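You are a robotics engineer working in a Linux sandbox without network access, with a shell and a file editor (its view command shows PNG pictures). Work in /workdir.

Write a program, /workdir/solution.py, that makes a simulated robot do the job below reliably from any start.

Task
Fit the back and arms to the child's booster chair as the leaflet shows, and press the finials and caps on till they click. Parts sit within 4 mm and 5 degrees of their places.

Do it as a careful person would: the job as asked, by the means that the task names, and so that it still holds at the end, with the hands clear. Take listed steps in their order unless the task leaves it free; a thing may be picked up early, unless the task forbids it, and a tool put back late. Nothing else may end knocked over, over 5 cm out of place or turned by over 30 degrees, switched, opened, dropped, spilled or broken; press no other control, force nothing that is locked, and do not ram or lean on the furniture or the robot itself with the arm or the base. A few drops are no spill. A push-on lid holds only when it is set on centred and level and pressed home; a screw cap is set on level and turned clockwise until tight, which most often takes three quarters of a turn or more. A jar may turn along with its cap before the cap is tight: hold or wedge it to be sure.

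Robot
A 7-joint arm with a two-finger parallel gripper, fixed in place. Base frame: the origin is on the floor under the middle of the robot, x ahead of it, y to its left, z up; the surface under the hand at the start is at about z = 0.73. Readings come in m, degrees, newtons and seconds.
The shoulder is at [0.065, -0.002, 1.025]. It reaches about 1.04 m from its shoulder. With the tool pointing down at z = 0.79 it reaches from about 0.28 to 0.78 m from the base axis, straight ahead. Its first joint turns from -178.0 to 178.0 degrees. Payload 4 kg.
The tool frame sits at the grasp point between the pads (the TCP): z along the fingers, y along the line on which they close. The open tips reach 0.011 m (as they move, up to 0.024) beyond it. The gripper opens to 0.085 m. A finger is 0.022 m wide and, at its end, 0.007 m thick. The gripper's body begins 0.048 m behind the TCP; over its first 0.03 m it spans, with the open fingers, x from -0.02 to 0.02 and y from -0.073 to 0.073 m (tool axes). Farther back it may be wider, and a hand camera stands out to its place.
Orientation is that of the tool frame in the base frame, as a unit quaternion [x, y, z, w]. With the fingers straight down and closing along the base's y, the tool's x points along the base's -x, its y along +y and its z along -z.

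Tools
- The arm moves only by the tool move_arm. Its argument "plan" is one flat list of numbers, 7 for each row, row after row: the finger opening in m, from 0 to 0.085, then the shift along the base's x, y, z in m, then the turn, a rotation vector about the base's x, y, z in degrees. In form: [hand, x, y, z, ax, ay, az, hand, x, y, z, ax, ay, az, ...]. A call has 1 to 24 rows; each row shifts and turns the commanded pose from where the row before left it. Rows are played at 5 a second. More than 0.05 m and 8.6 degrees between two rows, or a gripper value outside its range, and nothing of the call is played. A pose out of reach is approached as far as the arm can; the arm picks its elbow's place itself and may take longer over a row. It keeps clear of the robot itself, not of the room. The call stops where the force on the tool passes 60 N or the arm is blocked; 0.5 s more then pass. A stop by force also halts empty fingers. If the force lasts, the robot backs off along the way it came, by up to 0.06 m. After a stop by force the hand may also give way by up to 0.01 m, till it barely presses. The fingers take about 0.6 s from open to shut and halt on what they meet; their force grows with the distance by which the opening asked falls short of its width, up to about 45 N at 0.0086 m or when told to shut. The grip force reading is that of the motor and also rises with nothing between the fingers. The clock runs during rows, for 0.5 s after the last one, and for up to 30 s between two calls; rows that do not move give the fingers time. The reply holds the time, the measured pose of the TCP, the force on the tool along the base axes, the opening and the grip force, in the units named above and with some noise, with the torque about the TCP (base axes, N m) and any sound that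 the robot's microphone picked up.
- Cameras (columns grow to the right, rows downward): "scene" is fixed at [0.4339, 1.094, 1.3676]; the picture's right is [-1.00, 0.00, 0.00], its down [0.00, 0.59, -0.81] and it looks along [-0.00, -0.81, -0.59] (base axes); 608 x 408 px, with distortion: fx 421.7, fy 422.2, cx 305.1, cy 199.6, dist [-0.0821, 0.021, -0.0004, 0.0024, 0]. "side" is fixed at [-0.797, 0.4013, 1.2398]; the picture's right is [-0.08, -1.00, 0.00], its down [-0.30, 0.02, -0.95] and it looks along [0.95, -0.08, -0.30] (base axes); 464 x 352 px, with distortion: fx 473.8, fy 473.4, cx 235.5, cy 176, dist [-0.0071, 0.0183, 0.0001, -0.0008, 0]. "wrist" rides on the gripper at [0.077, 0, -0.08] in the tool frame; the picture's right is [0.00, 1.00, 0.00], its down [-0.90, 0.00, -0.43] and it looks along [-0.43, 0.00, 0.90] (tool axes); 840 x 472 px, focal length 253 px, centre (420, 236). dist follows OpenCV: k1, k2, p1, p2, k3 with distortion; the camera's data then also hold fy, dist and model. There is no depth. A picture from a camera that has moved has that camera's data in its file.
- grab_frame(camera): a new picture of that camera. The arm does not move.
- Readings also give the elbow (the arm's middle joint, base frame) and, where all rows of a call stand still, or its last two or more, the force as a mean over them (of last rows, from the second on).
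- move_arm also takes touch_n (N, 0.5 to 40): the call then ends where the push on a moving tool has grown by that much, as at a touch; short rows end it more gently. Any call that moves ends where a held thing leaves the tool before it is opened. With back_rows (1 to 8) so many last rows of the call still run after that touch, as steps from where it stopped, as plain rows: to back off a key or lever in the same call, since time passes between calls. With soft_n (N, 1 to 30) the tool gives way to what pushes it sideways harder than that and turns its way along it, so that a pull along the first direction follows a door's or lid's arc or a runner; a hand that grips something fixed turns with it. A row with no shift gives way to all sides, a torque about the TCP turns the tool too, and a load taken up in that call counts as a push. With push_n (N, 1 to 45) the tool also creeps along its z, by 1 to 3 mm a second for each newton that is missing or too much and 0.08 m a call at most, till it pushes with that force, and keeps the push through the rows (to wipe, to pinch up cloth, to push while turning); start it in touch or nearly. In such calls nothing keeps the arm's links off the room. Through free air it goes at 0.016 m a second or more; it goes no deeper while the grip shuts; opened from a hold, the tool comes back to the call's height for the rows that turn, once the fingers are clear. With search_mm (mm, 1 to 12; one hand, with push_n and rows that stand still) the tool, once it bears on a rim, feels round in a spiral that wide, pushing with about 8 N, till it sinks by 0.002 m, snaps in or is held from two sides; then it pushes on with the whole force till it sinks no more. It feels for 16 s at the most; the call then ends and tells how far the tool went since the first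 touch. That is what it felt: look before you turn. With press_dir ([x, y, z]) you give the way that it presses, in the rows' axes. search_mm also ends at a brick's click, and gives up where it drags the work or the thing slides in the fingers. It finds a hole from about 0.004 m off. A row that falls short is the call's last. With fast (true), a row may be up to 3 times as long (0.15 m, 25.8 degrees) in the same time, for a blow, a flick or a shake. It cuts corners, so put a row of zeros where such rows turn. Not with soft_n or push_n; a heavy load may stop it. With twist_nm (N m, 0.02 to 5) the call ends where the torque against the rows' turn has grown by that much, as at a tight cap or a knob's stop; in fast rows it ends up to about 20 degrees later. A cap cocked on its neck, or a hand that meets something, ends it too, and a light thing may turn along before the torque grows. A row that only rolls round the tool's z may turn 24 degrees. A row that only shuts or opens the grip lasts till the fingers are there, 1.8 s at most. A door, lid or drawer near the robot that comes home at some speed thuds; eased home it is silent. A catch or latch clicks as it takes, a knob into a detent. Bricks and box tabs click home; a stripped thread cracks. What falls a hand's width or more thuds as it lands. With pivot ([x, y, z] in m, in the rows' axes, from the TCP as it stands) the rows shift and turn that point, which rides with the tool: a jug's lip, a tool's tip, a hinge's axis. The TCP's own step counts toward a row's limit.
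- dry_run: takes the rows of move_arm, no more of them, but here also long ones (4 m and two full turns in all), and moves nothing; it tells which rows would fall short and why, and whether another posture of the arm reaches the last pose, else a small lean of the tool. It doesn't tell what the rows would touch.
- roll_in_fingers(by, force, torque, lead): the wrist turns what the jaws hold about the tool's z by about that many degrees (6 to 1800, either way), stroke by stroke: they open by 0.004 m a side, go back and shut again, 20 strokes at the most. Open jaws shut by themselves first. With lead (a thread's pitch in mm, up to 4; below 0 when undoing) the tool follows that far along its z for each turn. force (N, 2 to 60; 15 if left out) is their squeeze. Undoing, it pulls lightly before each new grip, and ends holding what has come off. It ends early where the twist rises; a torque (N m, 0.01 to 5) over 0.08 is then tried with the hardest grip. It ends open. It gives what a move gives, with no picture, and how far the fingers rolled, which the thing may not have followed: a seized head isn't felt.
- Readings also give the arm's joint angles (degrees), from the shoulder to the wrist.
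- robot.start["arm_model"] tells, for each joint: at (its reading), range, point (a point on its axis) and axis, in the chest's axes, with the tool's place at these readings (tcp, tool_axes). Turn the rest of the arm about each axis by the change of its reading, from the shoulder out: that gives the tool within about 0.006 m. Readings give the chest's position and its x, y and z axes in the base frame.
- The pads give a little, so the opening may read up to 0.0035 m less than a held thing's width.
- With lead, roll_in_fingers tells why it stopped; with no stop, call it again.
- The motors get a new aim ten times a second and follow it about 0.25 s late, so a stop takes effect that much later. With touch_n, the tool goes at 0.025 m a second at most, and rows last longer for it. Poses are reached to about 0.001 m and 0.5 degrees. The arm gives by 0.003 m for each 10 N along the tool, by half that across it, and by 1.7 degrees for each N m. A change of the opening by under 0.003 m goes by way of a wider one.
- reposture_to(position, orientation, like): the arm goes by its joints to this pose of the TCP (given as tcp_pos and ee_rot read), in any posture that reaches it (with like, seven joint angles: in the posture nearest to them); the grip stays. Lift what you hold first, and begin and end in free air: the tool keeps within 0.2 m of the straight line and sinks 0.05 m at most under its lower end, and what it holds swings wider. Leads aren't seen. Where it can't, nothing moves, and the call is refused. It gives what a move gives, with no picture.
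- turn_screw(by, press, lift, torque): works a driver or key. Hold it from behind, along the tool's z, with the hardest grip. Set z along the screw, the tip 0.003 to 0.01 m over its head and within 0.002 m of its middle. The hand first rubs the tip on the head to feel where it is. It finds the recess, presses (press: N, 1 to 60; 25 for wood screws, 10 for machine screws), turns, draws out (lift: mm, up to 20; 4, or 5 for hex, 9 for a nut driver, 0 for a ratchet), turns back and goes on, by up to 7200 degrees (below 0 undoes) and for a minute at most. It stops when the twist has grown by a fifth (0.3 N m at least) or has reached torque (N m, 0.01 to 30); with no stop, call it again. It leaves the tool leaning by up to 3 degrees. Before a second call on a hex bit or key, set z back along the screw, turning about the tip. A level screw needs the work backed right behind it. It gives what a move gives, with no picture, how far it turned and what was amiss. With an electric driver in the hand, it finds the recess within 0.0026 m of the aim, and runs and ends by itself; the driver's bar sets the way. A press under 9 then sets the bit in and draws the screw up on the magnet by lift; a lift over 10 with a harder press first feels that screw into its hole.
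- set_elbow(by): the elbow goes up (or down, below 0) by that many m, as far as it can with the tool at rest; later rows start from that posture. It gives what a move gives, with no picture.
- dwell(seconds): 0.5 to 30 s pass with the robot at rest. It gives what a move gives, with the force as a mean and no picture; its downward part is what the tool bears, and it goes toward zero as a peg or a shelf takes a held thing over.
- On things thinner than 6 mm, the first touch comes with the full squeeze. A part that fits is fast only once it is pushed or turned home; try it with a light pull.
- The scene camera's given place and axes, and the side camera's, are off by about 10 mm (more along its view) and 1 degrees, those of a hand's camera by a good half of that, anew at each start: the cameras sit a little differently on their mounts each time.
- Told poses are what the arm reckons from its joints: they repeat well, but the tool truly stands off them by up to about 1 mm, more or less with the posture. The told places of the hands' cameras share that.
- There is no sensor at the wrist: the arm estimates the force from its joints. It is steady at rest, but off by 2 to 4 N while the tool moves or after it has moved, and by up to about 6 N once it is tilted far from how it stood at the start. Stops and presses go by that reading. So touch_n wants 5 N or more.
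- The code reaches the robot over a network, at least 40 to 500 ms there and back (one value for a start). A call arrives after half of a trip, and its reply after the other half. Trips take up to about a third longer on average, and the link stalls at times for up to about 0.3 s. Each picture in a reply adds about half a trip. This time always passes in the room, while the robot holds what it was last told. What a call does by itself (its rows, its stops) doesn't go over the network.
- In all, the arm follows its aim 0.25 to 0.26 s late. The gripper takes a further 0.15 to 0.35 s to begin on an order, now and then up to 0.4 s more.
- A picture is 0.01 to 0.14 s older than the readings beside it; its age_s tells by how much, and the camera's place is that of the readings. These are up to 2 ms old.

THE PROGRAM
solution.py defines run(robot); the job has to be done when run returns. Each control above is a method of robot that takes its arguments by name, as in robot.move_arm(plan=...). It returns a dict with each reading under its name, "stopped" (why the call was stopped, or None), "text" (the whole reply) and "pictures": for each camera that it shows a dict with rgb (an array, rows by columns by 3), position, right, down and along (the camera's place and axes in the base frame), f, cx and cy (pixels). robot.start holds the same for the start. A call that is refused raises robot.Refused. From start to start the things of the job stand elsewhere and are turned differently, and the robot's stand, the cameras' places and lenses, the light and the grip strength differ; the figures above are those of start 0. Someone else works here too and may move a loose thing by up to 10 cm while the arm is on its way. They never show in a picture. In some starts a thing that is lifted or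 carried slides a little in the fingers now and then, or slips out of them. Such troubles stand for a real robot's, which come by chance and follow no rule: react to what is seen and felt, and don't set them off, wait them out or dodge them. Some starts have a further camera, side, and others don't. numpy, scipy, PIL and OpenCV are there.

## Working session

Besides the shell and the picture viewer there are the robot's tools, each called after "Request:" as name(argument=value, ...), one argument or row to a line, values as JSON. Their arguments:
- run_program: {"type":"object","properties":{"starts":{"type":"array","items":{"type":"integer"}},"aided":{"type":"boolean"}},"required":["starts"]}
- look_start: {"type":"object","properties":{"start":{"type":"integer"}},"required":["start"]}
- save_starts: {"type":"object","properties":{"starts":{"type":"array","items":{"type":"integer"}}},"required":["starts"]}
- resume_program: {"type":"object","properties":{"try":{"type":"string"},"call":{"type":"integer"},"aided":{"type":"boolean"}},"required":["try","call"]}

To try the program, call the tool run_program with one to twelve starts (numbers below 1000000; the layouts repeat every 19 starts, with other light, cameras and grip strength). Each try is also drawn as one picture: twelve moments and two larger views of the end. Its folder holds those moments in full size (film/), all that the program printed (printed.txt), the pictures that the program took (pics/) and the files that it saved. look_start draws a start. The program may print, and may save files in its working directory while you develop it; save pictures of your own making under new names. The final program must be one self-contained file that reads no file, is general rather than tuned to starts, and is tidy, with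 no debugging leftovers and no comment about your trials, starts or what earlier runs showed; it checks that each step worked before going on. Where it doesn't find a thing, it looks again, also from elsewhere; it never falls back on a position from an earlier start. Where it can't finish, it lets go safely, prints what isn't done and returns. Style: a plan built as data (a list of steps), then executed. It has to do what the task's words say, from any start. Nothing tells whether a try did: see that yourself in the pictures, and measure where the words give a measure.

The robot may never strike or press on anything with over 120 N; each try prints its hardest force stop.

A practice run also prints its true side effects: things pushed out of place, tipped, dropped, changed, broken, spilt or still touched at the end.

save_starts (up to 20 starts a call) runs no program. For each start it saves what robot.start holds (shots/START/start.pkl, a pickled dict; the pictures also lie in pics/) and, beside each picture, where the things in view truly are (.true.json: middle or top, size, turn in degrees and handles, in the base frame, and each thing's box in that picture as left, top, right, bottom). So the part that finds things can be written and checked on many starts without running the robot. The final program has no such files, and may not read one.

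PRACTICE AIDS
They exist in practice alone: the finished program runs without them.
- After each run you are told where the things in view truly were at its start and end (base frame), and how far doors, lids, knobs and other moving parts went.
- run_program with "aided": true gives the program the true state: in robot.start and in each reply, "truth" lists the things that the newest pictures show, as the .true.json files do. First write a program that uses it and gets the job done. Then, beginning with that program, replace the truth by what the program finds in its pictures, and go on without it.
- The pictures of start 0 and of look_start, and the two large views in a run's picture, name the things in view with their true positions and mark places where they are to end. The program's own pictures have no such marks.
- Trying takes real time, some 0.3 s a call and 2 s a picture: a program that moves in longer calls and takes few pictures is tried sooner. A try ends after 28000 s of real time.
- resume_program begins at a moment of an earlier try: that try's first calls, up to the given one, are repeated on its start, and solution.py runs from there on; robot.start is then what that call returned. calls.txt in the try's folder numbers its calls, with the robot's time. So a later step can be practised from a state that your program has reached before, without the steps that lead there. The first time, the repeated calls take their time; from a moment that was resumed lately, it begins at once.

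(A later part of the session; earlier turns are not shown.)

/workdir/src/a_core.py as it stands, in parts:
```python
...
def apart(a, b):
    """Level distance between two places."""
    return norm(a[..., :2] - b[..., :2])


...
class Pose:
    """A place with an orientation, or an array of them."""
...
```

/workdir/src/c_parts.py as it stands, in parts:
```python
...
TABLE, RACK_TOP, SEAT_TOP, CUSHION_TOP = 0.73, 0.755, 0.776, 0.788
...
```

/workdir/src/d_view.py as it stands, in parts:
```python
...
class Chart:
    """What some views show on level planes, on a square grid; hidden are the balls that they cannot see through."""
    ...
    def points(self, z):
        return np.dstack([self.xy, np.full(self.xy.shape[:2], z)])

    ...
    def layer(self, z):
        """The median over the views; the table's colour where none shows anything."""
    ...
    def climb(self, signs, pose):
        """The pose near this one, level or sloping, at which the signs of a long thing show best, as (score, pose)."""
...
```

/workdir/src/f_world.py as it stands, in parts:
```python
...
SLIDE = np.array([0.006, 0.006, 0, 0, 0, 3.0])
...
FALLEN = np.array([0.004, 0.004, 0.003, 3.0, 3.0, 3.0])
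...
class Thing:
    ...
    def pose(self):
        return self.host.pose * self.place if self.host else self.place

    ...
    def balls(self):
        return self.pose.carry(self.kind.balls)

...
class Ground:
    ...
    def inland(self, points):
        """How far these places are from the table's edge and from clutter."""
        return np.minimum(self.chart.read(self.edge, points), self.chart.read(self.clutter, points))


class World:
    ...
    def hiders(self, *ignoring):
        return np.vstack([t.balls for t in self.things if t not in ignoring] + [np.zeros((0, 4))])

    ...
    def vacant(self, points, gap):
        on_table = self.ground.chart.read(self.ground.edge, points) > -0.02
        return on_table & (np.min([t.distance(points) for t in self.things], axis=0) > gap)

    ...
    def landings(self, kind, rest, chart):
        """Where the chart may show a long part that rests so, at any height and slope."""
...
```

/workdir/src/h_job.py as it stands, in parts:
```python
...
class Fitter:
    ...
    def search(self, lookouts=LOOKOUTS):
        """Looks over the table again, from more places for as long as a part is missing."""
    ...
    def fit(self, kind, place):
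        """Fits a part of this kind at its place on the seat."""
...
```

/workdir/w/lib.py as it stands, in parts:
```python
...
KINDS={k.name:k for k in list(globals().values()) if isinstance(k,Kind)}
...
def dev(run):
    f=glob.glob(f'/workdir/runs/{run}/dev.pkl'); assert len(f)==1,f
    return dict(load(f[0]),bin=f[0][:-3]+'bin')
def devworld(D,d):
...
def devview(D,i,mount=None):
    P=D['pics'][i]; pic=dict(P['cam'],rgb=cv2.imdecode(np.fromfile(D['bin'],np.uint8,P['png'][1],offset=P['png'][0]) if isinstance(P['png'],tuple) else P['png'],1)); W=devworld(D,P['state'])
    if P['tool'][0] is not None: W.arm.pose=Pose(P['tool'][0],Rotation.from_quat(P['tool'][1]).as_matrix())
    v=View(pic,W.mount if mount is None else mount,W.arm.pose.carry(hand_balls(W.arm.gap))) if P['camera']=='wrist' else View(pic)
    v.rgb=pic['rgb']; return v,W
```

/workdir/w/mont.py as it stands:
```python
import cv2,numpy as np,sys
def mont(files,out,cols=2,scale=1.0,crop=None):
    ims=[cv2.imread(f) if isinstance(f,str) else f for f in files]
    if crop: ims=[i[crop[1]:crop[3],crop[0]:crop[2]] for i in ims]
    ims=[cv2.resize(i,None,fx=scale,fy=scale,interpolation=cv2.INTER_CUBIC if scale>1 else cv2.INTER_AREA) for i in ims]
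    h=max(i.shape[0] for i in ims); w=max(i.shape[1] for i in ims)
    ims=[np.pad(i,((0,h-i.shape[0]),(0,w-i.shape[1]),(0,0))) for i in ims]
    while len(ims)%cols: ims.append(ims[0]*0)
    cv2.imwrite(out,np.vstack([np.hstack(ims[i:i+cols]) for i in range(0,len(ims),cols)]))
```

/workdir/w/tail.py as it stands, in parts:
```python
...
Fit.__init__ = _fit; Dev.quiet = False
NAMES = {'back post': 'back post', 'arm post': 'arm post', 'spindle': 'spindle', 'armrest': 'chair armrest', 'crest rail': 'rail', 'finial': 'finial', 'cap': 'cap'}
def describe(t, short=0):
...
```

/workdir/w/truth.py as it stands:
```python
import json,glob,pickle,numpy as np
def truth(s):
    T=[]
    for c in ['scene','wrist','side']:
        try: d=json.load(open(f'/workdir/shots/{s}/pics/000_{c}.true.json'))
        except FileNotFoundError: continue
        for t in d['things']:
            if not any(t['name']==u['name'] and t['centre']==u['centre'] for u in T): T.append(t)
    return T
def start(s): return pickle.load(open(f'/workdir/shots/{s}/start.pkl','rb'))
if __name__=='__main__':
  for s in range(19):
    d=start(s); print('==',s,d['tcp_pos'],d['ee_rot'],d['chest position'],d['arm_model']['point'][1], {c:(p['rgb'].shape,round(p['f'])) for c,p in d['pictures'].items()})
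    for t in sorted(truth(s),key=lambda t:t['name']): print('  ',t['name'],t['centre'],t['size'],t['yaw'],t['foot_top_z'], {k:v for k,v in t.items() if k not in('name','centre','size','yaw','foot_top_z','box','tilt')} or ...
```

```bash
cd /workdir; grep -l "leant on" runs/04[2-6]*/dev.txt runs/03[5-9]*/dev.txt runs/04[01]*/dev.txt 2>/dev/null; for f in runs/04[2-4]*/dev.txt; do grep "touch_n" $f | grep -o "elb -\?[0-9]*" | awk -v f=$f '{a=$2<0?-$2:$2; if(a>65)n++; if(a>m)m=a; t++} END{printf "%s:%d/%d(%d) ", substr(f,15,3), n,t,m}'; done; echo; grep -n "==\|!!\|FORCED\|find_" runs/046_start224/dev.txt | cut -c1-150 | awk '/FORCED/{p=1} p' | head -70
```

```text
runs/046_start225/dev.txt
runs/036_start192/dev.txt
195:8/91(81) 196:7/110(90) 201:0/80(62) 202:11/87(88) 204:1/85(77) 206:1/88(76) 208:1/86(110) 209:13/84(98) 211:4/79(79) 196:6/86(79) 197:6/86(107) 198:4/86(78) 199:3/78(70) 200:1/82(71) 203:8/86(93) 205:8/89(102) 207:0/83(62) 210:3/79(136) 212:2/84(89) 213:21/57(91) 214:7/90(76) 215:4/92(81) 216:3/85(117) 217:4/90(71) 218:1/83(76) 219:7/83(125) 220:4/80(74) 221:11/85(107) 222:8/84(102) 
247:[129 230.5]    FORCED DROP
249:[130 234.3] !!  set_down forced drop
250:[130 234.3] !!  fit forced drop
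251:[130 234.3] == recover (state 44)
254:[132 237.1] == search (state 45)
265:[142 251.5]     find_rack True
266:[142 251.5]     find_fallen armrest [0.234 0.888 0.738] lean 8 None TRUE e206 t0
267:[142 251.5] == look_closely (state 46) armrest
276:[150 270.5]     find_fallen None
287:[160 285.3]     find_rack True
288:[160 285.3]     find_fallen armrest [0.237 0.924 0.72 ] lean 12 None TRUE e227 t0
289:[160 285.3] == look_closely (state 47) armrest
296:[166 307.9]     find_fallen None
307:[176 324.3]     find_rack True
308:[176 324.3]     find_fallen armrest [0.387 0.999 0.723] lean 5 None TRUE e227 t0
309:[176 324.3] == look_closely (state 48) armrest
312:[178 342.0] == fit (state 49) armrest 
313:[178 342.0] == rearrange (state 50) armrest 
314:[178 342.0] == take (state 51) cost 11.7 armrest 0 None
325:[185 353.7] == set_down (state 52) cost 11.7 armrest 0 None
328:[187 358.1] == let_go (state 53)  None
331:[189 361.1] == take (state 54) cost 11.7 armrest 1 None
346:[200 379.2] == set_down (state 55) cost 11.7 armrest 1 seat
348:[201 383.3] == lower (state 56) seat 
388:[216 404.7] == press (state 57) seat  0
390:[217 406.7] == let_go (state 58)  seat
393:[219 409.5] == verify (state 59) armrest
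398:[220 409.5] == fit (state 60) armrest 
399:[220 409.5] !!  fit no armrest was found
400:[220 409.5] == recover (state 61)
403:[222 412.4] == search (state 62)
414:[232 427.4]     find_rack True
415:[232 427.4]     find_fallen armrest [0.316 0.86  0.722] lean 15 None TRUE e377 t0
416:[232 427.4] == look_closely (state 63) armrest
423:[238 443.8]     find_fallen None
434:[248 461.1]     find_rack True
435:[248 461.1]     find_fallen armrest [0.284 0.868 0.737] lean 3 None TRUE e392 t0
436:[248 461.1] == look_closely (state 64) armrest
444:[255 487.4]     find_fallen None
456:[266 503.6]     find_seat False
457:[266 503.6] !!  search the seat was not found
458:[266 503.6] !!  recover the seat was not found
459:[266 503.6] == recover (state 65)
462:[268 509.8] == search (state 66)
473:[278 524.6]     find_rack True
474:[278 524.6]     find_fallen armrest [0.287 0.829 0.724] lean 7 None TRUE e362 t0
475:[278 524.6] == look_closely (state 67) armrest
483:[285 543.3]     find_fallen None
494:[295 558.3]     find_rack True
495:[295 558.3]     find_fallen None
506:[305 583.6]     find_seat False
507:[305 583.6] !!  search the seat was not found
508:[305 583.6] !!  recover the seat was not found
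509:[305 583.6] == recover (state 68)
512:[307 589.0] == search (state 69)
523:[317 605.2]     find_rack True
524:[317 605.2]     find_fallen None
535:[327 624.6]     find_rack True
536:[327 624.6]     find_fallen armrest [0.294 0.893 0.726] lean 1 None TRUE e412 t0
537:[327 624.6] == look_closely (state 70) armrest
549:[338 654.5]     find_fallen None
560:[348 671.1]     find_seat False
561:[348 671.1] !!  search the seat was not found
562:[348 671.1] !!  recover the seat was not found
563:[348 671.1] == give_up (state 71)
```

View /workdir/runs/046_start224/film.png

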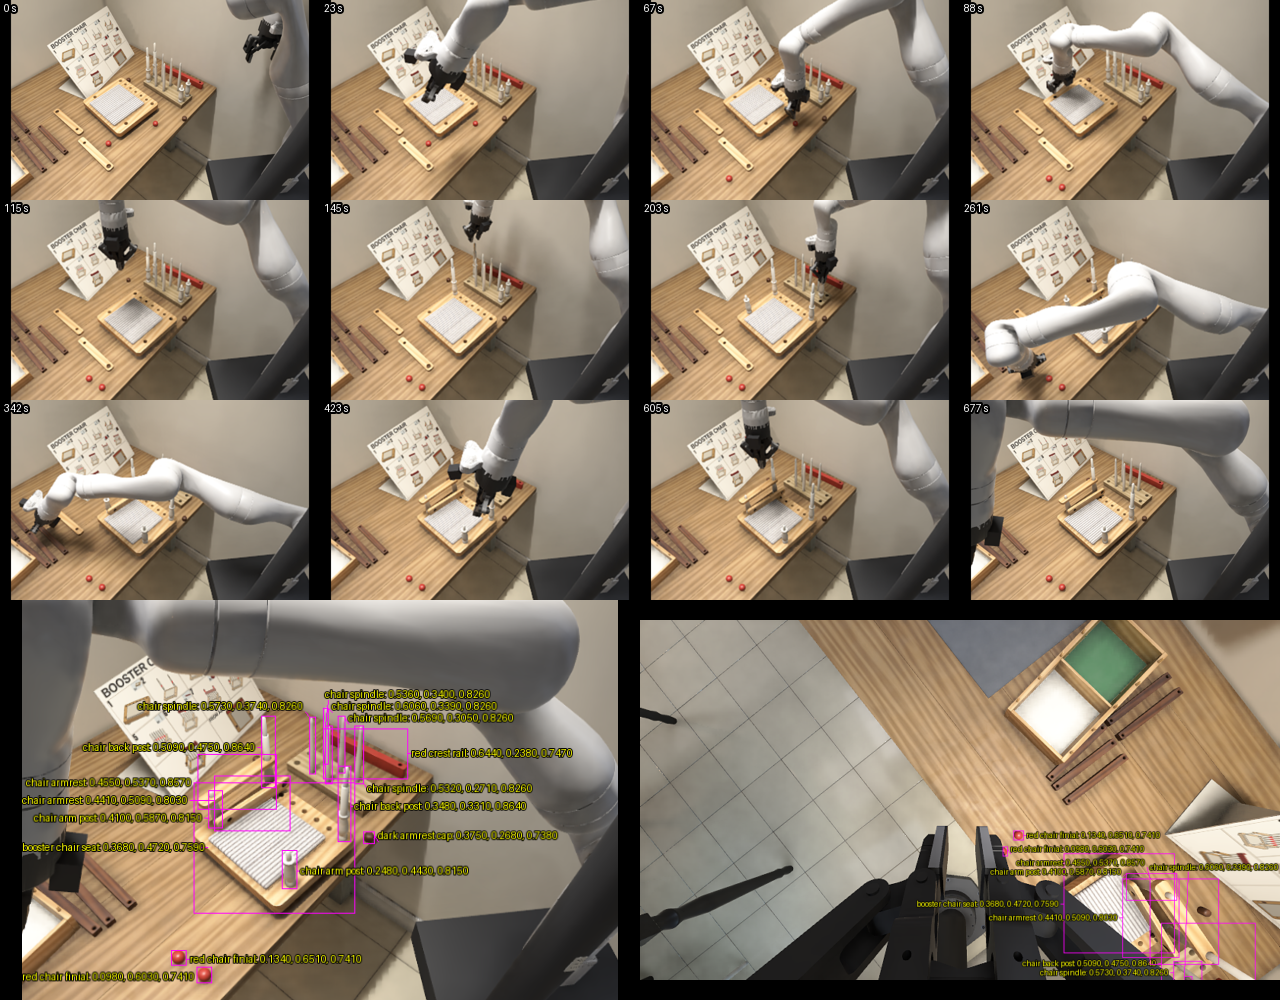

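```bash
cd /workdir/w; cat lib.py | head -80; python3 - <<'E'
from lib import *
D=dev('046_start224')
for i,p in enumerate(D['pics']):
    if 130<p['state']['call']<152 or 220<p['state']['call']<235:
        print(i,p['state']['call'],[(u['centre'],u['tilt'],u.get('turn')) for u in p['truth'] if 'armrest' in u['name'] and 'cap' not in u['name']])
E
```

```text
import sys,glob,pickle,json,os,time
sys.path.insert(0,'/workdir/w')
from mont import mont
from truth import truth,start
SRC=sorted(glob.glob(os.environ.get('SRC','/workdir/src')+'/*.py'))
import numpy as np; np.set_printoptions(suppress=True,linewidth=170)
for _f in SRC: exec(compile(open(_f).read(),_f,'exec'))
def mkview(l,mount=np.zeros(6)):
    v=View(l['pic'],mount,Pose(l['p'],l['R']).carry(hand_balls(l['gap']))); v.rgb=l['pic']['rgb']; v.name=l['name']; v.gap=l['gap']; return v
def load(f): return pickle.load(open(f,'rb'))
def survey(s,mount=np.zeros(6)):
    D=load(sorted(glob.glob(f'/workdir/runs/0[01][08]_start{s}/log.pkl'))[-1])
    return {l['name']:mkview(l,mount) for l in D['log']},D['start']
SV=[12,13,7,8,9,11,14,15,16,2,5,17]
def tr(s,n): return [t for t in truth(s%19) if n in t['name']]
def draw(view,items,k=3,pad=20,box=None,size=None,mask=True):
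    """items: (kind,pose)"""
    E=[]
    for kind,pose in items:
        P,n,t=kind.edges(pose.local(view.pose.p)); E.append(view.pixels(pose(P)))
    E=np.vstack(E); H,W=view.rgb.shape[:2]
    if box is None:
        I=E[(E[:,0]>0)&(E[:,0]<W)&(E[:,1]>0)&(E[:,1]<H)]
        if not len(I): I=np.array([[0,0],[W,H]])
        box=(max(int(I[:,0].min()-pad),0),max(int(I[:,1].min()-pad),0),min(int(I[:,0].max()+pad),W),min(int(I[:,1].max()+pad),H))
    if size: k=min(size[0]/(box[2]-box[0]),size[1]/(box[3]-box[1]))
    im=view.rgb[box[1]:box[3],box[0]:box[2],::-1].copy()
    if mask: im[view.free[box[1]:box[3],box[0]:box[2]]<0.5,0]|=64
    im=cv2.resize(im,None,fx=k,fy=k,interpolation=cv2.INTER_CUBIC)
    for p in (E-box[:2]+0.5)*k-0.5:
        if abs(p).max()<1e4: cv2.circle(im,(int(p[0]*16),int(p[1]*16)),14,(0,255,0),-1,cv2.LINE_AA,4)
    return im
def planes(w, c):
    if w.shape[1] == 3: return w
    if w.min() > 0.99: return np.zeros((0, 3))
    y, x = np.nonzero(abs(w) < 0.1); k = np.linalg.lstsq(np.column_stack([-(x * 0.004 + c[0]), -(y * 0.004 + c[1]), np.ones(len(x))]), w[y, x], rcond=None)[0]
    return k[None]
def world_of(s):
    d=load('/workdir/w/worlds.pkl')[s]; K=Kinematics.__new__(Kinematics); K.__dict__.update(d['K']); W=World(); kinds={k.name:k for k in globals().values() if isinstance(k,Kind)}
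    for n,p,R,h in d['things']:
        t=Thing(kinds[n],Pose(p,R),W.rack if h else None); W.things.append(t)
        if n=='seat': W.seat=t
        if n=='rack': W.rack=t
    G=W.ground=Ground.__new__(Ground); G.walls,G.edge,G.clutter,c,G.beyond=d['ground']; G.walls=K.walls=planes(G.walls,c); G.shoulder=K.shoulder; G.chart=Chart([],c+0.7,0.7,0.004)
    return W,K
KINDS={k.name:k for k in list(globals().values()) if isinstance(k,Kind)}
class FakeArm(Arm):
    pose=gap=None
    def __init__(s): pass
def dev(run):
    f=glob.glob(f'/workdir/runs/{run}/dev.pkl'); assert len(f)==1,f
    return dict(load(f[0]),bin=f[0][:-3]+'bin')
def devworld(D,d):
    W=World(); W.mount=d['mount']; A=FakeArm(); A.pose=Pose(*d['tool']); A.gap=d['gap']; W.arm=A
    W.things=[Thing(KINDS[n],Pose(p,R)) for n,p,R,h,x in d['things']]
    for t,(n,p,R,h,x) in zip(W.things,d['things']): t.host=None if h is None else A if h=='arm' else W.things[h]; t.__dict__.update(x)
    W.seat=next(iter(W.all(SEAT)),None); W.rack=next(iter(W.all(RACK)),None); W.held=next(iter(W.guests(A)),None)
    if D['ground']:
        G=W.ground=Ground.__new__(Ground); G.walls,G.edge,G.clutter,c=D['ground'][:4]; G.shoulder=d['kin']['shoulder']; G.beyond=D['ground'][4] if len(D['ground'])>4 else G.walls; G.walls=planes(G.walls,c); G.chart=Chart([],c+0.7,0.7,0.004)
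    W.tidy=False; A.held_by=W.held and W.held.kind.grips[d.get('grip') or 0]
    W.kin=Kinematics.__new__(Kinematics); W.kin.__dict__.update(d['kin']); W.kin.walls=W.ground.walls if W.ground else np.zeros((0,3))
    return W
def devview(D,i,mount=None):
    P=D['pics'][i]; pic=dict(P['cam'],rgb=cv2.imdecode(np.fromfile(D['bin'],np.uint8,P['png'][1],offset=P['png'][0]) if isinstance(P['png'],tuple) else P['png'],1)); W=devworld(D,P['state'])
    if P['tool'][0] is not None: W.arm.pose=Pose(P['tool'][0],Rotation.from_quat(P['tool'][1]).as_matrix())
    v=View(pic,W.mount if mount is None else mount,W.arm.pose.carry(hand_balls(W.arm.gap))) if P['camera']=='wrist' else View(pic)
    v.rgb=pic['rgb']; return v,W
39 134 [([0.406, 0.773, 0.736], 0, None), ([0.441, 0.509, 0.803], 90, None)]
40 136 [([0.406, 0.773, 0.736], 0, None), ([0.441, 0.509, 0.803], 90, None)]
41 138 [([0.406, 0.773, 0.736], 0, None), ([0.441, 0.509, 0.803], 90, None)]
42 140 [([0.406, 0.773, 0.736], 0, None), ([0.441, 0.509, 0.803], 90, None)]
43 142 [([0.406, 0.773, 0.736], 0, None), ([0.441, 0.509, 0.803], 90, None)]
44 144 [([0.406, 0.773, 0.736], 0, None), ([0.441, 0.509, 0.803], 90, None)]
45 148 [([0.406, 0.773, 0.736], 0, None), ([0.441, 0.509, 0.803], 90, None)]
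46 150 [([0.406, 0.773, 0.736], 0, None), ([0.441, 0.509, 0.803], 90, None)]
74 224 [([0.455, 0.537, 0.857], 0, None), ([0.441, 0.509, 0.803], 90, None)]
75 226 [([0.455, 0.537, 0.857], 0, None), ([0.441, 0.509, 0.803], 90, None)]
76 228 [([0.455, 0.537, 0.857], 0, None), ([0.441, 0.509, 0.803], 90, None)]
77 230 [([0.455, 0.537, 0.857], 0, None), ([0.441, 0.509, 0.803], 90, None)]
78 232 [([0.455, 0.537, 0.857], 0, None), ([0.441, 0.509, 0.803], 90, None)]
79 234 [([0.455, 0.537, 0.857], 0, None), ([0.441, 0.509, 0.803], 90, None)]
```

```bash
cd /workdir; cat src/d_view.py
```

```text
# --------------------------------------------------------------------------- pictures

GRAIN = 4096


def disc(radius):
    return cv2.getStructuringElement(cv2.MORPH_ELLIPSE, (2 * radius + 1,) * 2)


class View:
    """A picture and its camera; body is what hides a part of it, as balls.

    Colours are kept as logarithms relative to the table's wood, in steps of 1 / GRAIN."""

    def __init__(self, picture, mount=np.zeros(6), body=None):
        axes = np.column_stack([picture["right"], picture["down"], picture["along"]])
        self.told = Pose(picture["position"], Rotation.from_matrix(axes).as_matrix())
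        self.pose = self.told.nudged(mount)
        self.focal = np.array([picture["f"], picture.get("fy", picture["f"])], float)
        self.middle = np.array([picture["cx"], picture["cy"]], float) - 0.5
        self.dist = np.array(picture["dist"], float) if "dist" in picture else None
        rgb = cv2.GaussianBlur(np.asarray(picture["rgb"], np.float32), (0, 0), 0.8)
        self.logs = np.int16(GRAIN * np.log((rgb / self.wood(rgb[::4, ::4].reshape(-1, 3)) + 0.15) / 1.15))
        self.slopes = [cv2.Sobel(self.logs, cv2.CV_16S, *d, ksize=1) for d in ((1, 0), (0, 1))]
        self.free = np.full(rgb.shape[:2], 255, np.uint8)
        if body is not None:
            balls = body + [0, 0, 0, 0.001 if mount.any() else 0.005]
            balls = balls[np.linalg.norm(balls[:, :3] - self.pose.p, axis=1) > balls[:, 3] + 0.02]
            self.free = cv2.resize(np.uint8(255 * (self.depths(balls) > 1)), rgb.shape[1::-1])

    @staticmethod
    def wood(colours):
        r, g, b = (colours + 4).T
        orange = (r > 50) & (r > 1.4 * b) & (r > 1.1 * g) & (r < 1.8 * g) & (g > 1.1 * b)
        return np.median(colours[orange] if orange.sum() > 50 else colours, axis=0).astype(np.float32) + 1

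    def pixels(self, points):
        c = self.pose.local(points)
        xy = c[..., :2] / np.maximum(c[..., 2:], 1e-3)
        if self.dist is not None:
            k1, k2, p1, p2, k3 = self.dist
            x, y = xy[..., 0], xy[..., 1]
            r2 = np.minimum(x * x + y * y, 1.5)
            xy = xy * (1 + r2 * (k1 + r2 * (k2 + r2 * k3)))[..., None] + np.stack(
                [2 * p1 * x * y + p2 * (r2 + 2 * x * x), p1 * (r2 + 2 * y * y) + 2 * p2 * x * y], -1)
        return xy * self.focal + self.middle

    def rays(self, pixels):
        xy = (np.asarray(pixels, float) - self.middle) / self.focal
        return np.concatenate([xy, np.ones(xy.shape[:-1] + (1,))], -1) @ self.pose.R.T

    def coarse_rays(self):
        """The directions of every fourth pixel."""
        pixels = np.stack(np.meshgrid(*[np.arange(1.5, n, 4) for n in self.free.shape[::-1]]), -1)
        return np.float32(unit(self.rays(pixels)))

    def depths(self, balls):
        """For every fourth pixel, how far off the nearest of the balls is."""
        to = (balls[:, :3] - self.pose.p).astype(np.float32)
        grazing = np.sqrt(np.maximum(dot(to, to) - balls[:, 3] ** 2, 1e-9)).astype(np.float32)
        rows = (rays @ to.T for rays in self.coarse_rays())
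        return np.array([np.where(along > grazing, along, 9).min(1) for along in rows])

    @staticmethod
    def sample(image, pixels, outside=cv2.BORDER_CONSTANT):
        flat = np.clip(pixels, -1e4, 1e4).reshape(-1, 2).astype(np.float32)
        grid = np.concatenate([flat, np.zeros((512 - len(flat) % 512, 2), np.float32)]).reshape(-1, 512, 2)
        values = cv2.remap(image, grid, None, cv2.INTER_LINEAR, borderMode=outside)
        return values.reshape((-1,) + image.shape[2:])[:len(flat)].reshape(pixels.shape[:-1] + image.shape[2:])

    def shows(self, pixels):
        return self.sample(self.free, pixels) > 252

    def colours(self, points, depths=None):
        """The log colours of these places; NaN where they are out of sight, or farther off than depths."""
        pixels = self.pixels(points)
        shown = self.shows(pixels)
        if depths is not None:
            shown &= norm(points - self.pose.p) < self.sample(depths, (pixels - 1.5) / 4)
        return np.where(shown[..., None], np.float32(self.sample(self.logs, pixels)) / GRAIN, np.nan)

    def ridges(self, known, ground):
        """How much each pixel looks like a part of a peg (above zero); nil on the known balls and off the bare table."""
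        colours, rays = np.float32(self.logs) / GRAIN, self.coarse_rays()
        image = np.float32(colours @ np.column_stack([PALE + 1.6 * LIGHT, WHITE]))
        narrow = cv2.morphologyEx(cv2.morphologyEx(image, cv2.MORPH_OPEN, disc(2)), cv2.MORPH_TOPHAT, disc(17))
        alike = np.tanh(narrow.max(-1)) * np.clip(2 * colours @ WHITE - 0.4, 0, 1)
        bare = ground.inland(self.pose.p + rays * (TABLE - self.pose.p[2]) / np.minimum(rays[..., 2:], -0.1)) > 0.005
        free = self.free / 255 * cv2.resize(np.float32(bare & (self.depths(known) > 1)), self.free.shape[::-1])
        return cv2.GaussianBlur(np.float32((alike - 0.3) * free), (0, 0), 2)

    def outline(self, kind, pose, hidden, floor):
        """The points of a part's outline that are in sight, with their normals, tints and pixels."""
        points, normals, tints = kind.edges(pose.local(self.pose.p))
        points, normals = pose(points), normals @ pose.R.T
        pixels = self.pixels(points)
        keep = np.zeros(len(points), bool)
        keep[np.unique(np.round(pixels / 2), axis=0, return_index=True)[1]] = True
        keep &= self.shows(pixels) & (points[:, 2] > floor)
        if hidden is not None and len(hidden):
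            keep &= ~behind(hidden, self.pose.p, points)
        return points[keep], normals[keep], tints[keep], pixels[keep]

    def fall(self, places, normals, tints, shade):
        """How fast the tint falls off outward at places beside each outline point; by shade, any edge counts too."""
        right, down = (self.sample(slope, places) for slope in self.slopes)
        x, y = np.float32(unit((normals @ self.pose.R)[:, :2]).T[..., None, None] / (2 * GRAIN))
        over, along = right * x + down * y, right * y - down * x
        fall = np.maximum(-dot(over, tints[:, None]), 0) + shade * np.maximum(abs(over @ LIGHT) - abs(along @ LIGHT), 0)
        return fall * self.shows(places)

    def rate(self, kind, pose, others, hidden, shade):
        """For other poses close to this one, how clear an edge lies under each outline point (0 to 1)."""
        points, normals, tints, _ = self.outline(kind, pose, hidden, 0.0)
        moved = np.einsum("oij,pj->poi", others.R, pose.local(points)) + others.p
        return np.clip(self.fall(self.pixels(moved), normals, tints, shade) / 0.07, 0, 1)

    def match(self, kind, pose, reach, hidden, floor, shade):
        """Looks across the outline of a part for its edges.

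        Gives for each outline point in sight its place, the pixels that it moves for a step along each
        base axis, the pixels to the edge found, how clear that edge is (0 to 1) and the pixels searched."""
        points, normals, tints, pixels = self.outline(kind, pose, hidden, floor)
        across = (normals @ self.pose.R)[:, :2]
        scale = self.focal[0] / self.pose.local(points)[:, 2] / np.maximum(norm(across), 0.2)
        span, steps = np.clip(reach * scale, 2.0, 20.0), np.linspace(-1, 1, 33)
        fall = self.fall(pixels[:, None] + unit(across)[:, None] * np.outer(span, steps)[..., None], normals, tints, shade)
        peak = (fall[:, 1:-1] >= fall[:, :-2]) & (fall[:, 1:-1] > fall[:, 2:])
        best = (np.minimum(fall[:, 1:-1], 0.25) * peak * (1 - 0.6 * steps[1:-1] ** 2)).argmax(1)
        a, b, c = (fall[np.arange(len(fall)), best + i] for i in range(3))
        offset = (steps[best + 1] + np.clip((c - a) / np.maximum(4 * b - 2 * a - 2 * c, 1e-6), -0.5, 0.5) / 16) * span
        clear = np.clip((b - 0.02) / 0.05, 0, 1) * peak[np.arange(len(fall)), best]
        return points, normals * scale[:, None], offset, clear, span


class Fit:
    """The pose at which a part's outline lies on the edges in some views.

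    doubt is how far the guess may be off along and about the axes of frame (m, degrees), by default
    the part's own; with mount, the camera's place on the hand is put right as well.
    support is the share of the outline that lies on edges; ends is that share of what runs across the part's x,
    and score the mean of the two."""

    def __init__(self, kind, guess, views, doubt, reach=0.006, hidden=None, floor=0.0, mount=None, frame=None, shade=0.0):
        self.pose, self.frame, self.mount = guess, frame or guess, mount
        place = self.frame.inverse() * guess
        doubt = np.r_[doubt, np.zeros(6) if mount is None else [0.006] * 3 + [0.7] * 3]
        moved = np.r_[np.zeros(6), np.zeros(6) if mount is None else mount]
        for reach in (*np.geomspace(reach, 0.0012, 5), 0.0012):
            found = [self.rows(kind, view, reach, hidden, floor, shade) for view in views]
            rows, offset, clear, span = (np.concatenate(column) for column in zip(*found))
            crosswise = (unit(rows[:, :3]) @ place.R[:, 0]) ** 2
            rows, prior = rows * doubt, moved / np.where(doubt > 0, doubt, 1)
            step, left = np.zeros(12), offset
            for width in (1.0, 0.5, 0.3, 0.25):
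                weight = clear / (1 + (left / (width * span)) ** 2) ** 2
                info = rows.T @ (rows * weight[:, None]) + np.eye(12)
                step = np.linalg.solve(info, rows.T @ (weight * offset) - prior)
                left = offset - rows @ step
            moved = moved + step * doubt
            self.frame = self.frame.nudged(step[:6] * doubt[:6])
            self.pose = self.frame * place
            if mount is not None:
                self.mount = moved[6:]
                for view in views:
                    view.pose = view.told.nudged(self.mount)
        self.count, found = len(left), clear * (abs(left) < np.maximum(0.5 * span, 1.0))
        self.support = found.sum() / max(self.count, 20)
        self.ends = found @ crosswise / (crosswise.sum() + 2)
        self.score = (self.support + self.ends) / 2

    def rows(self, kind, view, *how):
        points, push, *rest = view.match(kind, self.pose, *how)
        rows = [np.hstack([push @ frame.R, np.radians(np.cross(points - frame.p, push)) @ frame.R]) * sign
                for frame, sign in ((self.frame, 1), (view.pose, -1))]
        return np.hstack(rows), *rest


class Chart:
    """What some views show on level planes, on a square grid; hidden are the balls that they cannot see through."""

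    def __init__(self, views, middle, half, cell, hidden=None):
        self.views, self.cell, self.corner, self.layers = views, cell, np.asarray(middle[:2], float) - half, {}
        self.depths = [None if hidden is None else cv2.erode(view.depths(hidden), np.ones((2, 2))) for view in views]
        steps = np.arange(int(2 * half / cell) + 1) * cell
        self.xy = np.stack(np.meshgrid(steps, steps), -1) + self.corner

    def points(self, z):
        return np.dstack([self.xy, np.full(self.xy.shape[:2], z)])

    def read(self, grid, points):
        return View.sample(grid, (points[..., :2] - self.corner) / self.cell, cv2.BORDER_REPLICATE)

    def stack(self, points):
        return np.array([view.colours(points, depths) for view, depths in zip(self.views, self.depths)], np.float32)

    def layer(self, z):
        """The median over the views; the table's colour where none shows anything."""
        key = round(z / 0.004)
        if key not in self.layers:
            stack = np.sort(self.stack(self.points(z)), axis=0)
            count = np.isfinite(stack).sum(0, keepdims=True)
            middle = sum(np.take_along_axis(stack, np.maximum(i, 0), 0)[0] for i in ((count - 1) // 2, count // 2)) / 2
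            self.layers[key] = np.nan_to_num(middle)
        return self.layers[key]

    def search(self, signs, period, z, allowed=True, most=4):
        """The level poses at height z where the signs show best, as (score up to 1, pose)."""
        pad = int(max(norm(outer[:2]) for _, outer, _ in signs) / self.cell) + 2
        size, planes = len(self.xy), {}

        def shifted(point, tint, R):
            key = (round(point[2] / 0.004), *tint)
            if key not in planes:
                planes[key] = np.pad(self.layer(z + point[2]) @ tint.astype(np.float32), pad, "edge")
            x, y = pad + np.round((R @ point)[:2] / self.cell).astype(int)
            return planes[key][y:y + size, x:x + size]

        best, yaws = np.zeros((size, size), np.float32), np.zeros((size, size))
        for yaw in np.arange(0, max(period, 1), 4.0):
            R = turn([0, 0, yaw])
            score = sum(np.clip(shifted(a, tint, R) - shifted(b, tint, R), -0.5, 1) for a, b, tint in signs) / len(signs)
            yaws[score > best] = yaw
            best = np.maximum(best, score)
        best, found = best * allowed, []
        while len(found) < most and best.max() > 0.3:
            at = np.unravel_index(cv2.GaussianBlur(best, (3, 3), 0).argmax(), best.shape)
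            found.append((float(best[at]), Pose.flat(at_height(self.xy[at], z), yaws[at])))
            best[np.linalg.norm(self.xy - self.xy[at], axis=-1) < 0.02] = 0
        return found

    def climb(self, signs, pose):
        """The pose near this one, level or sloping, at which the signs of a long thing show best, as (score, pose)."""
        inner, outer, tints = map(np.array, zip(*signs))
        points, random = np.pad([inner, outer], ((0, 0), (0, 0), (0, 1))).reshape(-1, 4), np.random.default_rng(0)
        least = np.array([0.0015, 0.0006, 0.001, 0, 0.6, 0.4])
        steps = random.normal(size=(400, 6)) * least * [16, 8, 10, 0, 20, 10]
        for _ in range(7):
            poses = pose * Pose(steps[:, :3], Rotation.from_rotvec(steps[:, 3:], degrees=True).as_matrix())
            inside, outside = np.split(self.stack(poses.carry(points)[..., :3]), 2, axis=2)
            scores = np.nan_to_num(np.tanh(dot(inside - outside, tints)), nan=0.25).mean((0, 2))
            order = np.argsort(-scores)[:20]
            best, mean = steps[order], steps[order].mean(0)
            steps = mean + random.normal(size=(150, 20)) @ (best - mean) / 4 + random.normal(size=(150, 6)) * least
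        return scores[order[0]], poses[order[0]]
```

```bash
cd /workdir/w; python3 - <<'E'
from lib import *
D=dev('046_start224')
idx=[i for i,p in enumerate(D['pics']) if 238<p['state']['call']<=266]
for i in idx:
    v,W=devview(D,i); f=W.fit(W.seat,[v],2*SLIDE,0.008); print(i,D['pics'][i]['state']['call'],f"{f.support:.2f}",f.count, np.round(apart(f.pose.p,W.seat.pose.p)*1000,1))
E
cd ..; grep -n "==\|!!\|FORCED\|find_" runs/046_start228/dev.txt | cut -c1-150 | awk '/FORCED/{p=1} p' | head -70
```

```text
82 240 0.58 457 1.2
83 242 0.67 423 0.6
84 244 0.76 341 0.5
85 246 0.69 413 0.2
86 248 0.52 427 0.8
87 250 0.57 15 6.8
88 253 0.00 0 0.0
89 255 0.69 40 12.1
90 257 0.61 189 4.2
91 260 0.79 115 3.9
92 262 0.47 128 0.9
93 264 0.55 216 0.3
94 266 0.45 244 1.2
237:[120 200.8]    FORCED DROP
239:[121 203.9] !!  set_down forced drop
240:[121 203.9] !!  fit forced drop
241:[121 203.9] == recover (state 41)
244:[123 206.8] == search (state 42)
255:[133 218.1]     find_rack True
256:[133 218.1]     find_fallen armrest [0.201 0.783 0.737] lean 9 None TRUE e236 t0
257:[133 218.1] == look_closely (state 43) armrest
268:[143 238.8]     find_fallen None
278:[152 253.1]     find_rack True
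279:[152 253.1]     find_fallen armrest [0.388 0.935 0.718] lean 14 None TRUE e314 t0
280:[152 253.1] == look_closely (state 44) armrest
285:[156 274.3]     find_fallen armrest [0.307 0.934 0.771] lean 8 None TRUE e321 t0
286:[156 274.3] == fit (state 45) armrest 
287:[156 274.3] == take (state 46) cost 5.4 armrest 0 None
298:[163 286.7] == set_down (state 47) cost 5.4 armrest 0 seat
300:[164 290.1] == lower (state 48) seat 
340:[179 310.6] == press (state 49) seat  0
342:[180 312.8] == let_go (state 50)  seat
345:[182 315.1] == verify (state 51) armrest
350:[183 315.1] == fit (state 52) armrest 
351:[183 315.1] == rearrange (state 53) armrest 
352:[183 315.1] == shove (state 54) cost 1.0 seat None None
362:[191 329.2] == search (state 55)
373:[201 342.8]     find_rack True
374:[201 342.8]     find_fallen armrest [0.201 0.783 0.737] lean 9 None TRUE e325 t21
375:[201 342.8] == look_closely (state 56) armrest
386:[211 364.9]     find_fallen None
395:[219 378.1]     find_rack True
396:[219 378.1]     find_fallen armrest [0.252 0.868 0.72 ] lean 13 None TRUE e406 t21
397:[219 378.1]     find_fallen None
398:[219 378.1] == look_closely (state 57) armrest
405:[225 408.9]     find_fallen armrest [0.327 0.936 0.729] lean 15 None TRUE e475 t21
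416:[235 424.4]     find_rack True
417:[235 424.4]     find_fallen armrest [0.267 0.465 0.769] lean 21 None TRUE e1 t21
418:[235 424.4]     find_fallen cap [0.267 0.367 0.786] lean 90 None TRUE e144 t0
419:[235 424.4] == look_closely (state 58) armrest
435:[250 475.1]     find_fallen armrest [0.267 0.466 0.77 ] lean 21 None TRUE e1 t21
436:[250 475.1] == look_closely (state 59) cap
449:[262 498.1]     find_fallen cap [0.208 0.456 0.739] lean 0 None TRUE e64 t0
450:[262 498.1] == take (state 60) cost 6.3 armrest 1 None
463:[271 517.5] == set_down (state 61) cost 6.3 armrest 1 seat
464:[271 517.5] !!  set_down there is no clear way
465:[271 517.5] !!  fit there is no clear way
466:[271 517.5] == recover (state 62)
468:[272 519.8] == set_down (state 63) cost 0.0 armrest None None
471:[274 525.2] == let_go (state 64)  None
474:[276 527.5] == search (state 65)
487:[288 545.4]     find_rack True
488:[288 545.4] == fit (state 66) armrest 
489:[288 545.4] == take (state 67) cost 7.0 armrest 1 None
493:[290 550.9] !!  take the armrest is not where it was
494:[290 550.9] !!  fit the armrest is not where it was
495:[290 550.9] == recover (state 68)
498:[292 553.8] == search (state 69)
510:[303 569.0]     find_rack True
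511:[303 569.0] == look_closely (state 70) armrest
527:[318 600.0]     find_fallen armrest [0.269 0.47  0.771] lean 22 None TRUE e1 t22
528:[318 600.0] == fit (state 71) armrest 
529:[318 600.0] == take (state 72) cost 3.4 armrest 0 None
536:[323 614.2] !!  take the hand met something on its way to the armrest
537:[323 614.2] !!  fit the hand met something on its way to the armrest
538:[323 614.2] == recover (state 73)
541:[325 617.0] == search (state 74)
552:[335 631.9]     find_rack True
553:[335 631.9] == look_closely (state 75) armrest
566:[347 655.8]     find_fallen armrest [0.269 0.47  0.771] lean 22 None TRUE e1 t22
567:[347 655.8] == fit (state 76) armrest 
568:[347 655.8] == take (state 77) cost 4.6 armrest 1 None
580:[355 670.4] == set_down (state 78) cost 4.6 armrest 1 seat
```

View /workdir/runs/046_start228/film.png

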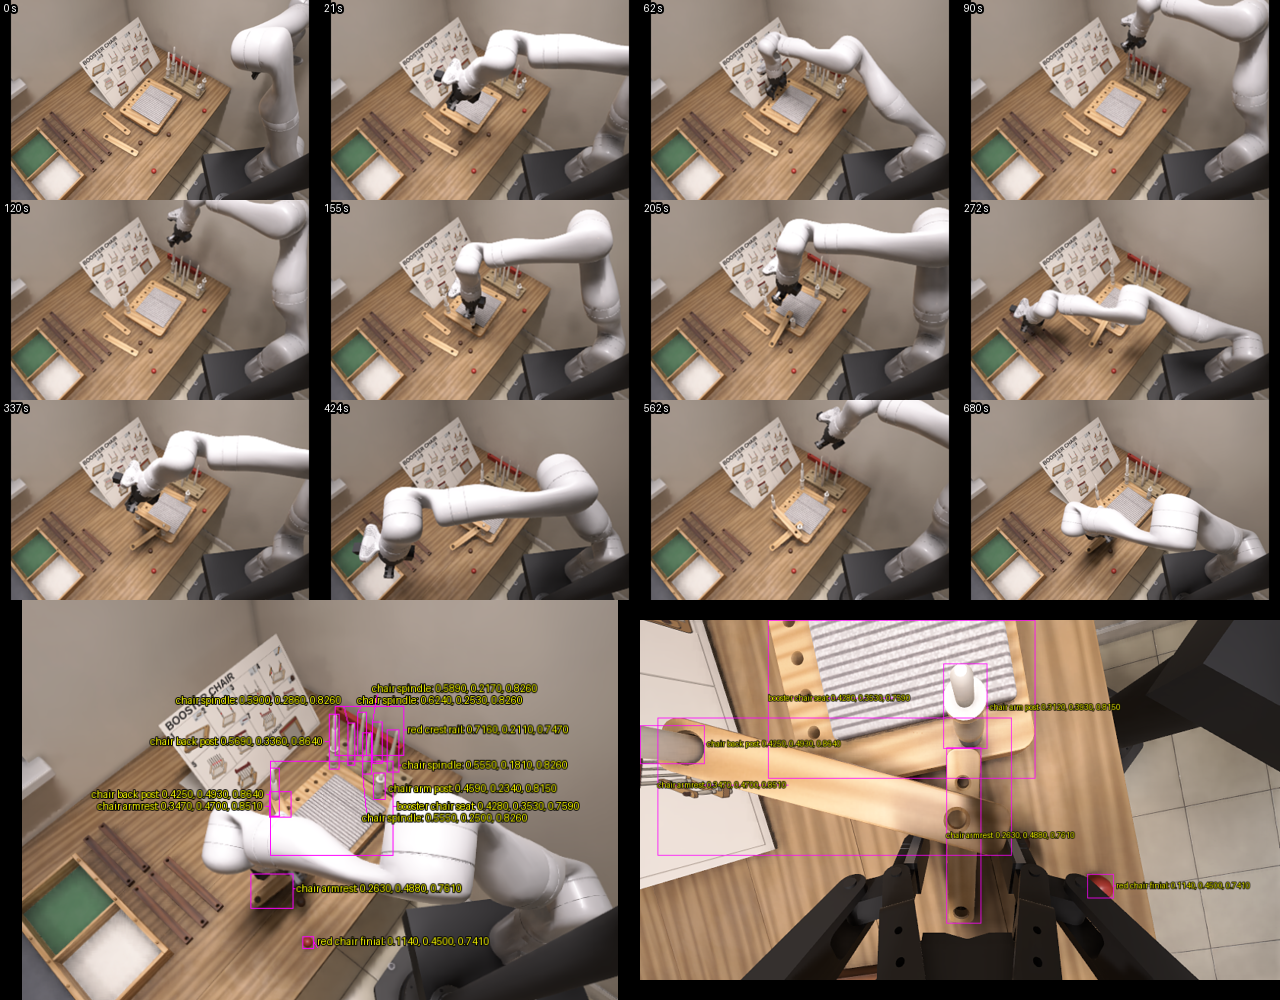

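```bash
cd /workdir/w; cat > ff.py <<'E'
from lib import *
run,st=sys.argv[1].split(':'); D=dev(run); S=D['states'][int(st)]; nxt=D['states'][int(st)+1]['call']
idx=[i for i,p in enumerate(D['pics']) if S['call']<p['state']['call']<=nxt][:5]
V=[devview(D,i)[0] for i in idx]; W=devworld(D,S); kind=KINDS[sys.argv[2]]
lost=[t for t in W.things if t.kind is kind and t.unsure]; 
W.things=[t for t in W.things if t not in lost]
prev=D['states'][int(st)-1]; W.lost_at=next((Pose(*prev['tool'])(p) for n,p,R,h,x in prev['things'] if h=='arm'),None); print('lost at',W.lost_at)
T=[u for u in D['pics'][idx[-1]]['truth'] if 'chair armrest' in u['name']]; print([(u['centre'],u['tilt']) for u in T])
chart=Chart(V,W.seat.pose.p,0.52,0.004,W.hiders()*[1,1,1,0.9])
for z in np.linspace(TABLE, CUSHION_TOP, 6):
    rest=kind.rests[0]
    g=chart.search(rest.signs, rest.period, z, W.vacant(chart.points(z + 0.01), 0.0), 4)
    print(round(z,3),[(round(s,2),np.round(p.p[:2],2).tolist(),round(chart.climb(rest.signs,p)[0],2)) for s,p in g])
for t in W.landings(kind,kind.rests[0],chart):
    f=W.fit(t,V,FALLEN,0.004,0.5); print(np.round(f.pose(kind.middle),3),f"lean {f.pose.lean:.0f} sup {f.support:.2f} ends {f.ends:.2f} n {f.count}", 'inland',np.round(W.ground.inland(f.pose(kind.balls[:,:3])).min(),3))
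cv2.imwrite('a.png',np.hstack([np.clip(128+100*chart.layer(z)[::-1,:,::-1],0,255).repeat(2,0).repeat(2,1) for z in (TABLE+0.012,0.77)]))
E
python3 ff.py 046_start228:42 armrest
```

```text
lost at [0.35390266 0.48521338 0.98981954]
[([0.374, 0.622, 0.736], 0), ([0.309, 0.493, 0.775], 24)]
0.73 [(0.92, [0.22, 0.8], np.float64(0.66)), (0.9, [0.25, 0.77], np.float64(0.67)), (0.88, [0.27, 0.79], np.float64(0.67)), (0.86, [0.23, 0.75], np.float64(0.66))]
0.742 [(0.87, [0.27, 0.83], np.float64(0.66)), (0.87, [0.23, 0.79], np.float64(0.66)), (0.84, [0.34, 0.83], np.float64(0.64)), (0.85, [0.25, 0.81], np.float64(0.66))]
0.753 [(0.87, [0.39, 0.87], np.float64(0.5)), (0.89, [0.28, 0.82], np.float64(0.56)), (0.85, [0.36, 0.83], np.float64(0.56)), (0.85, [0.34, 0.81], np.float64(0.57))]
0.765 [(0.91, [0.28, 0.8], np.float64(0.66)), (0.88, [0.26, 0.78], np.float64(0.63)), (0.9, [0.31, 0.83], np.float64(0.6)), (0.86, [0.28, 0.73], np.float64(0.62))]
0.776 [(0.92, [0.29, 0.79], np.float64(0.67)), (0.91, [0.31, 0.81], np.float64(0.64)), (0.91, [0.36, 0.86], np.float64(0.63)), (0.9, [0.26, 0.76], np.float64(0.66))]
0.788 [(0.88, [0.27, 0.75], np.float64(0.67)), (0.9, [0.32, 0.8], np.float64(0.64)), (0.9, [0.29, 0.77], np.float64(0.67)), (0.87, [0.3, 0.72], np.float64(0.64))]
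[0.289 0.775 0.789] lean 2 sup 0.57 ends 0.17 n 476 inland -0.064
[0.214 0.797 0.737] lean 8 sup 0.67 ends 0.34 n 521 inland -0.053
[0.289 0.775 0.789] lean 2 sup 0.56 ends 0.12 n 476 inland -0.064
[0.205 0.787 0.737] lean 8 sup 0.64 ends 0.19 n 525 inland -0.053
[0.312 0.798 0.789] lean 2 sup 0.57 ends 0.19 n 472 inland -0.063
[0.214 0.797 0.737] lean 9 sup 0.67 ends 0.32 n 522 inland -0.053
[0.319 0.805 0.789] lean 2 sup 0.56 ends 0.17 n 482 inland -0.063
[0.201 0.783 0.737] lean 9 sup 0.67 ends 0.36 n 522 inland -0.053[ WARN:0@8.112] global loadsave.cpp:1063 imwrite_ Unsupported depth image for selected encoder is fallbacked to CV_8U.
```

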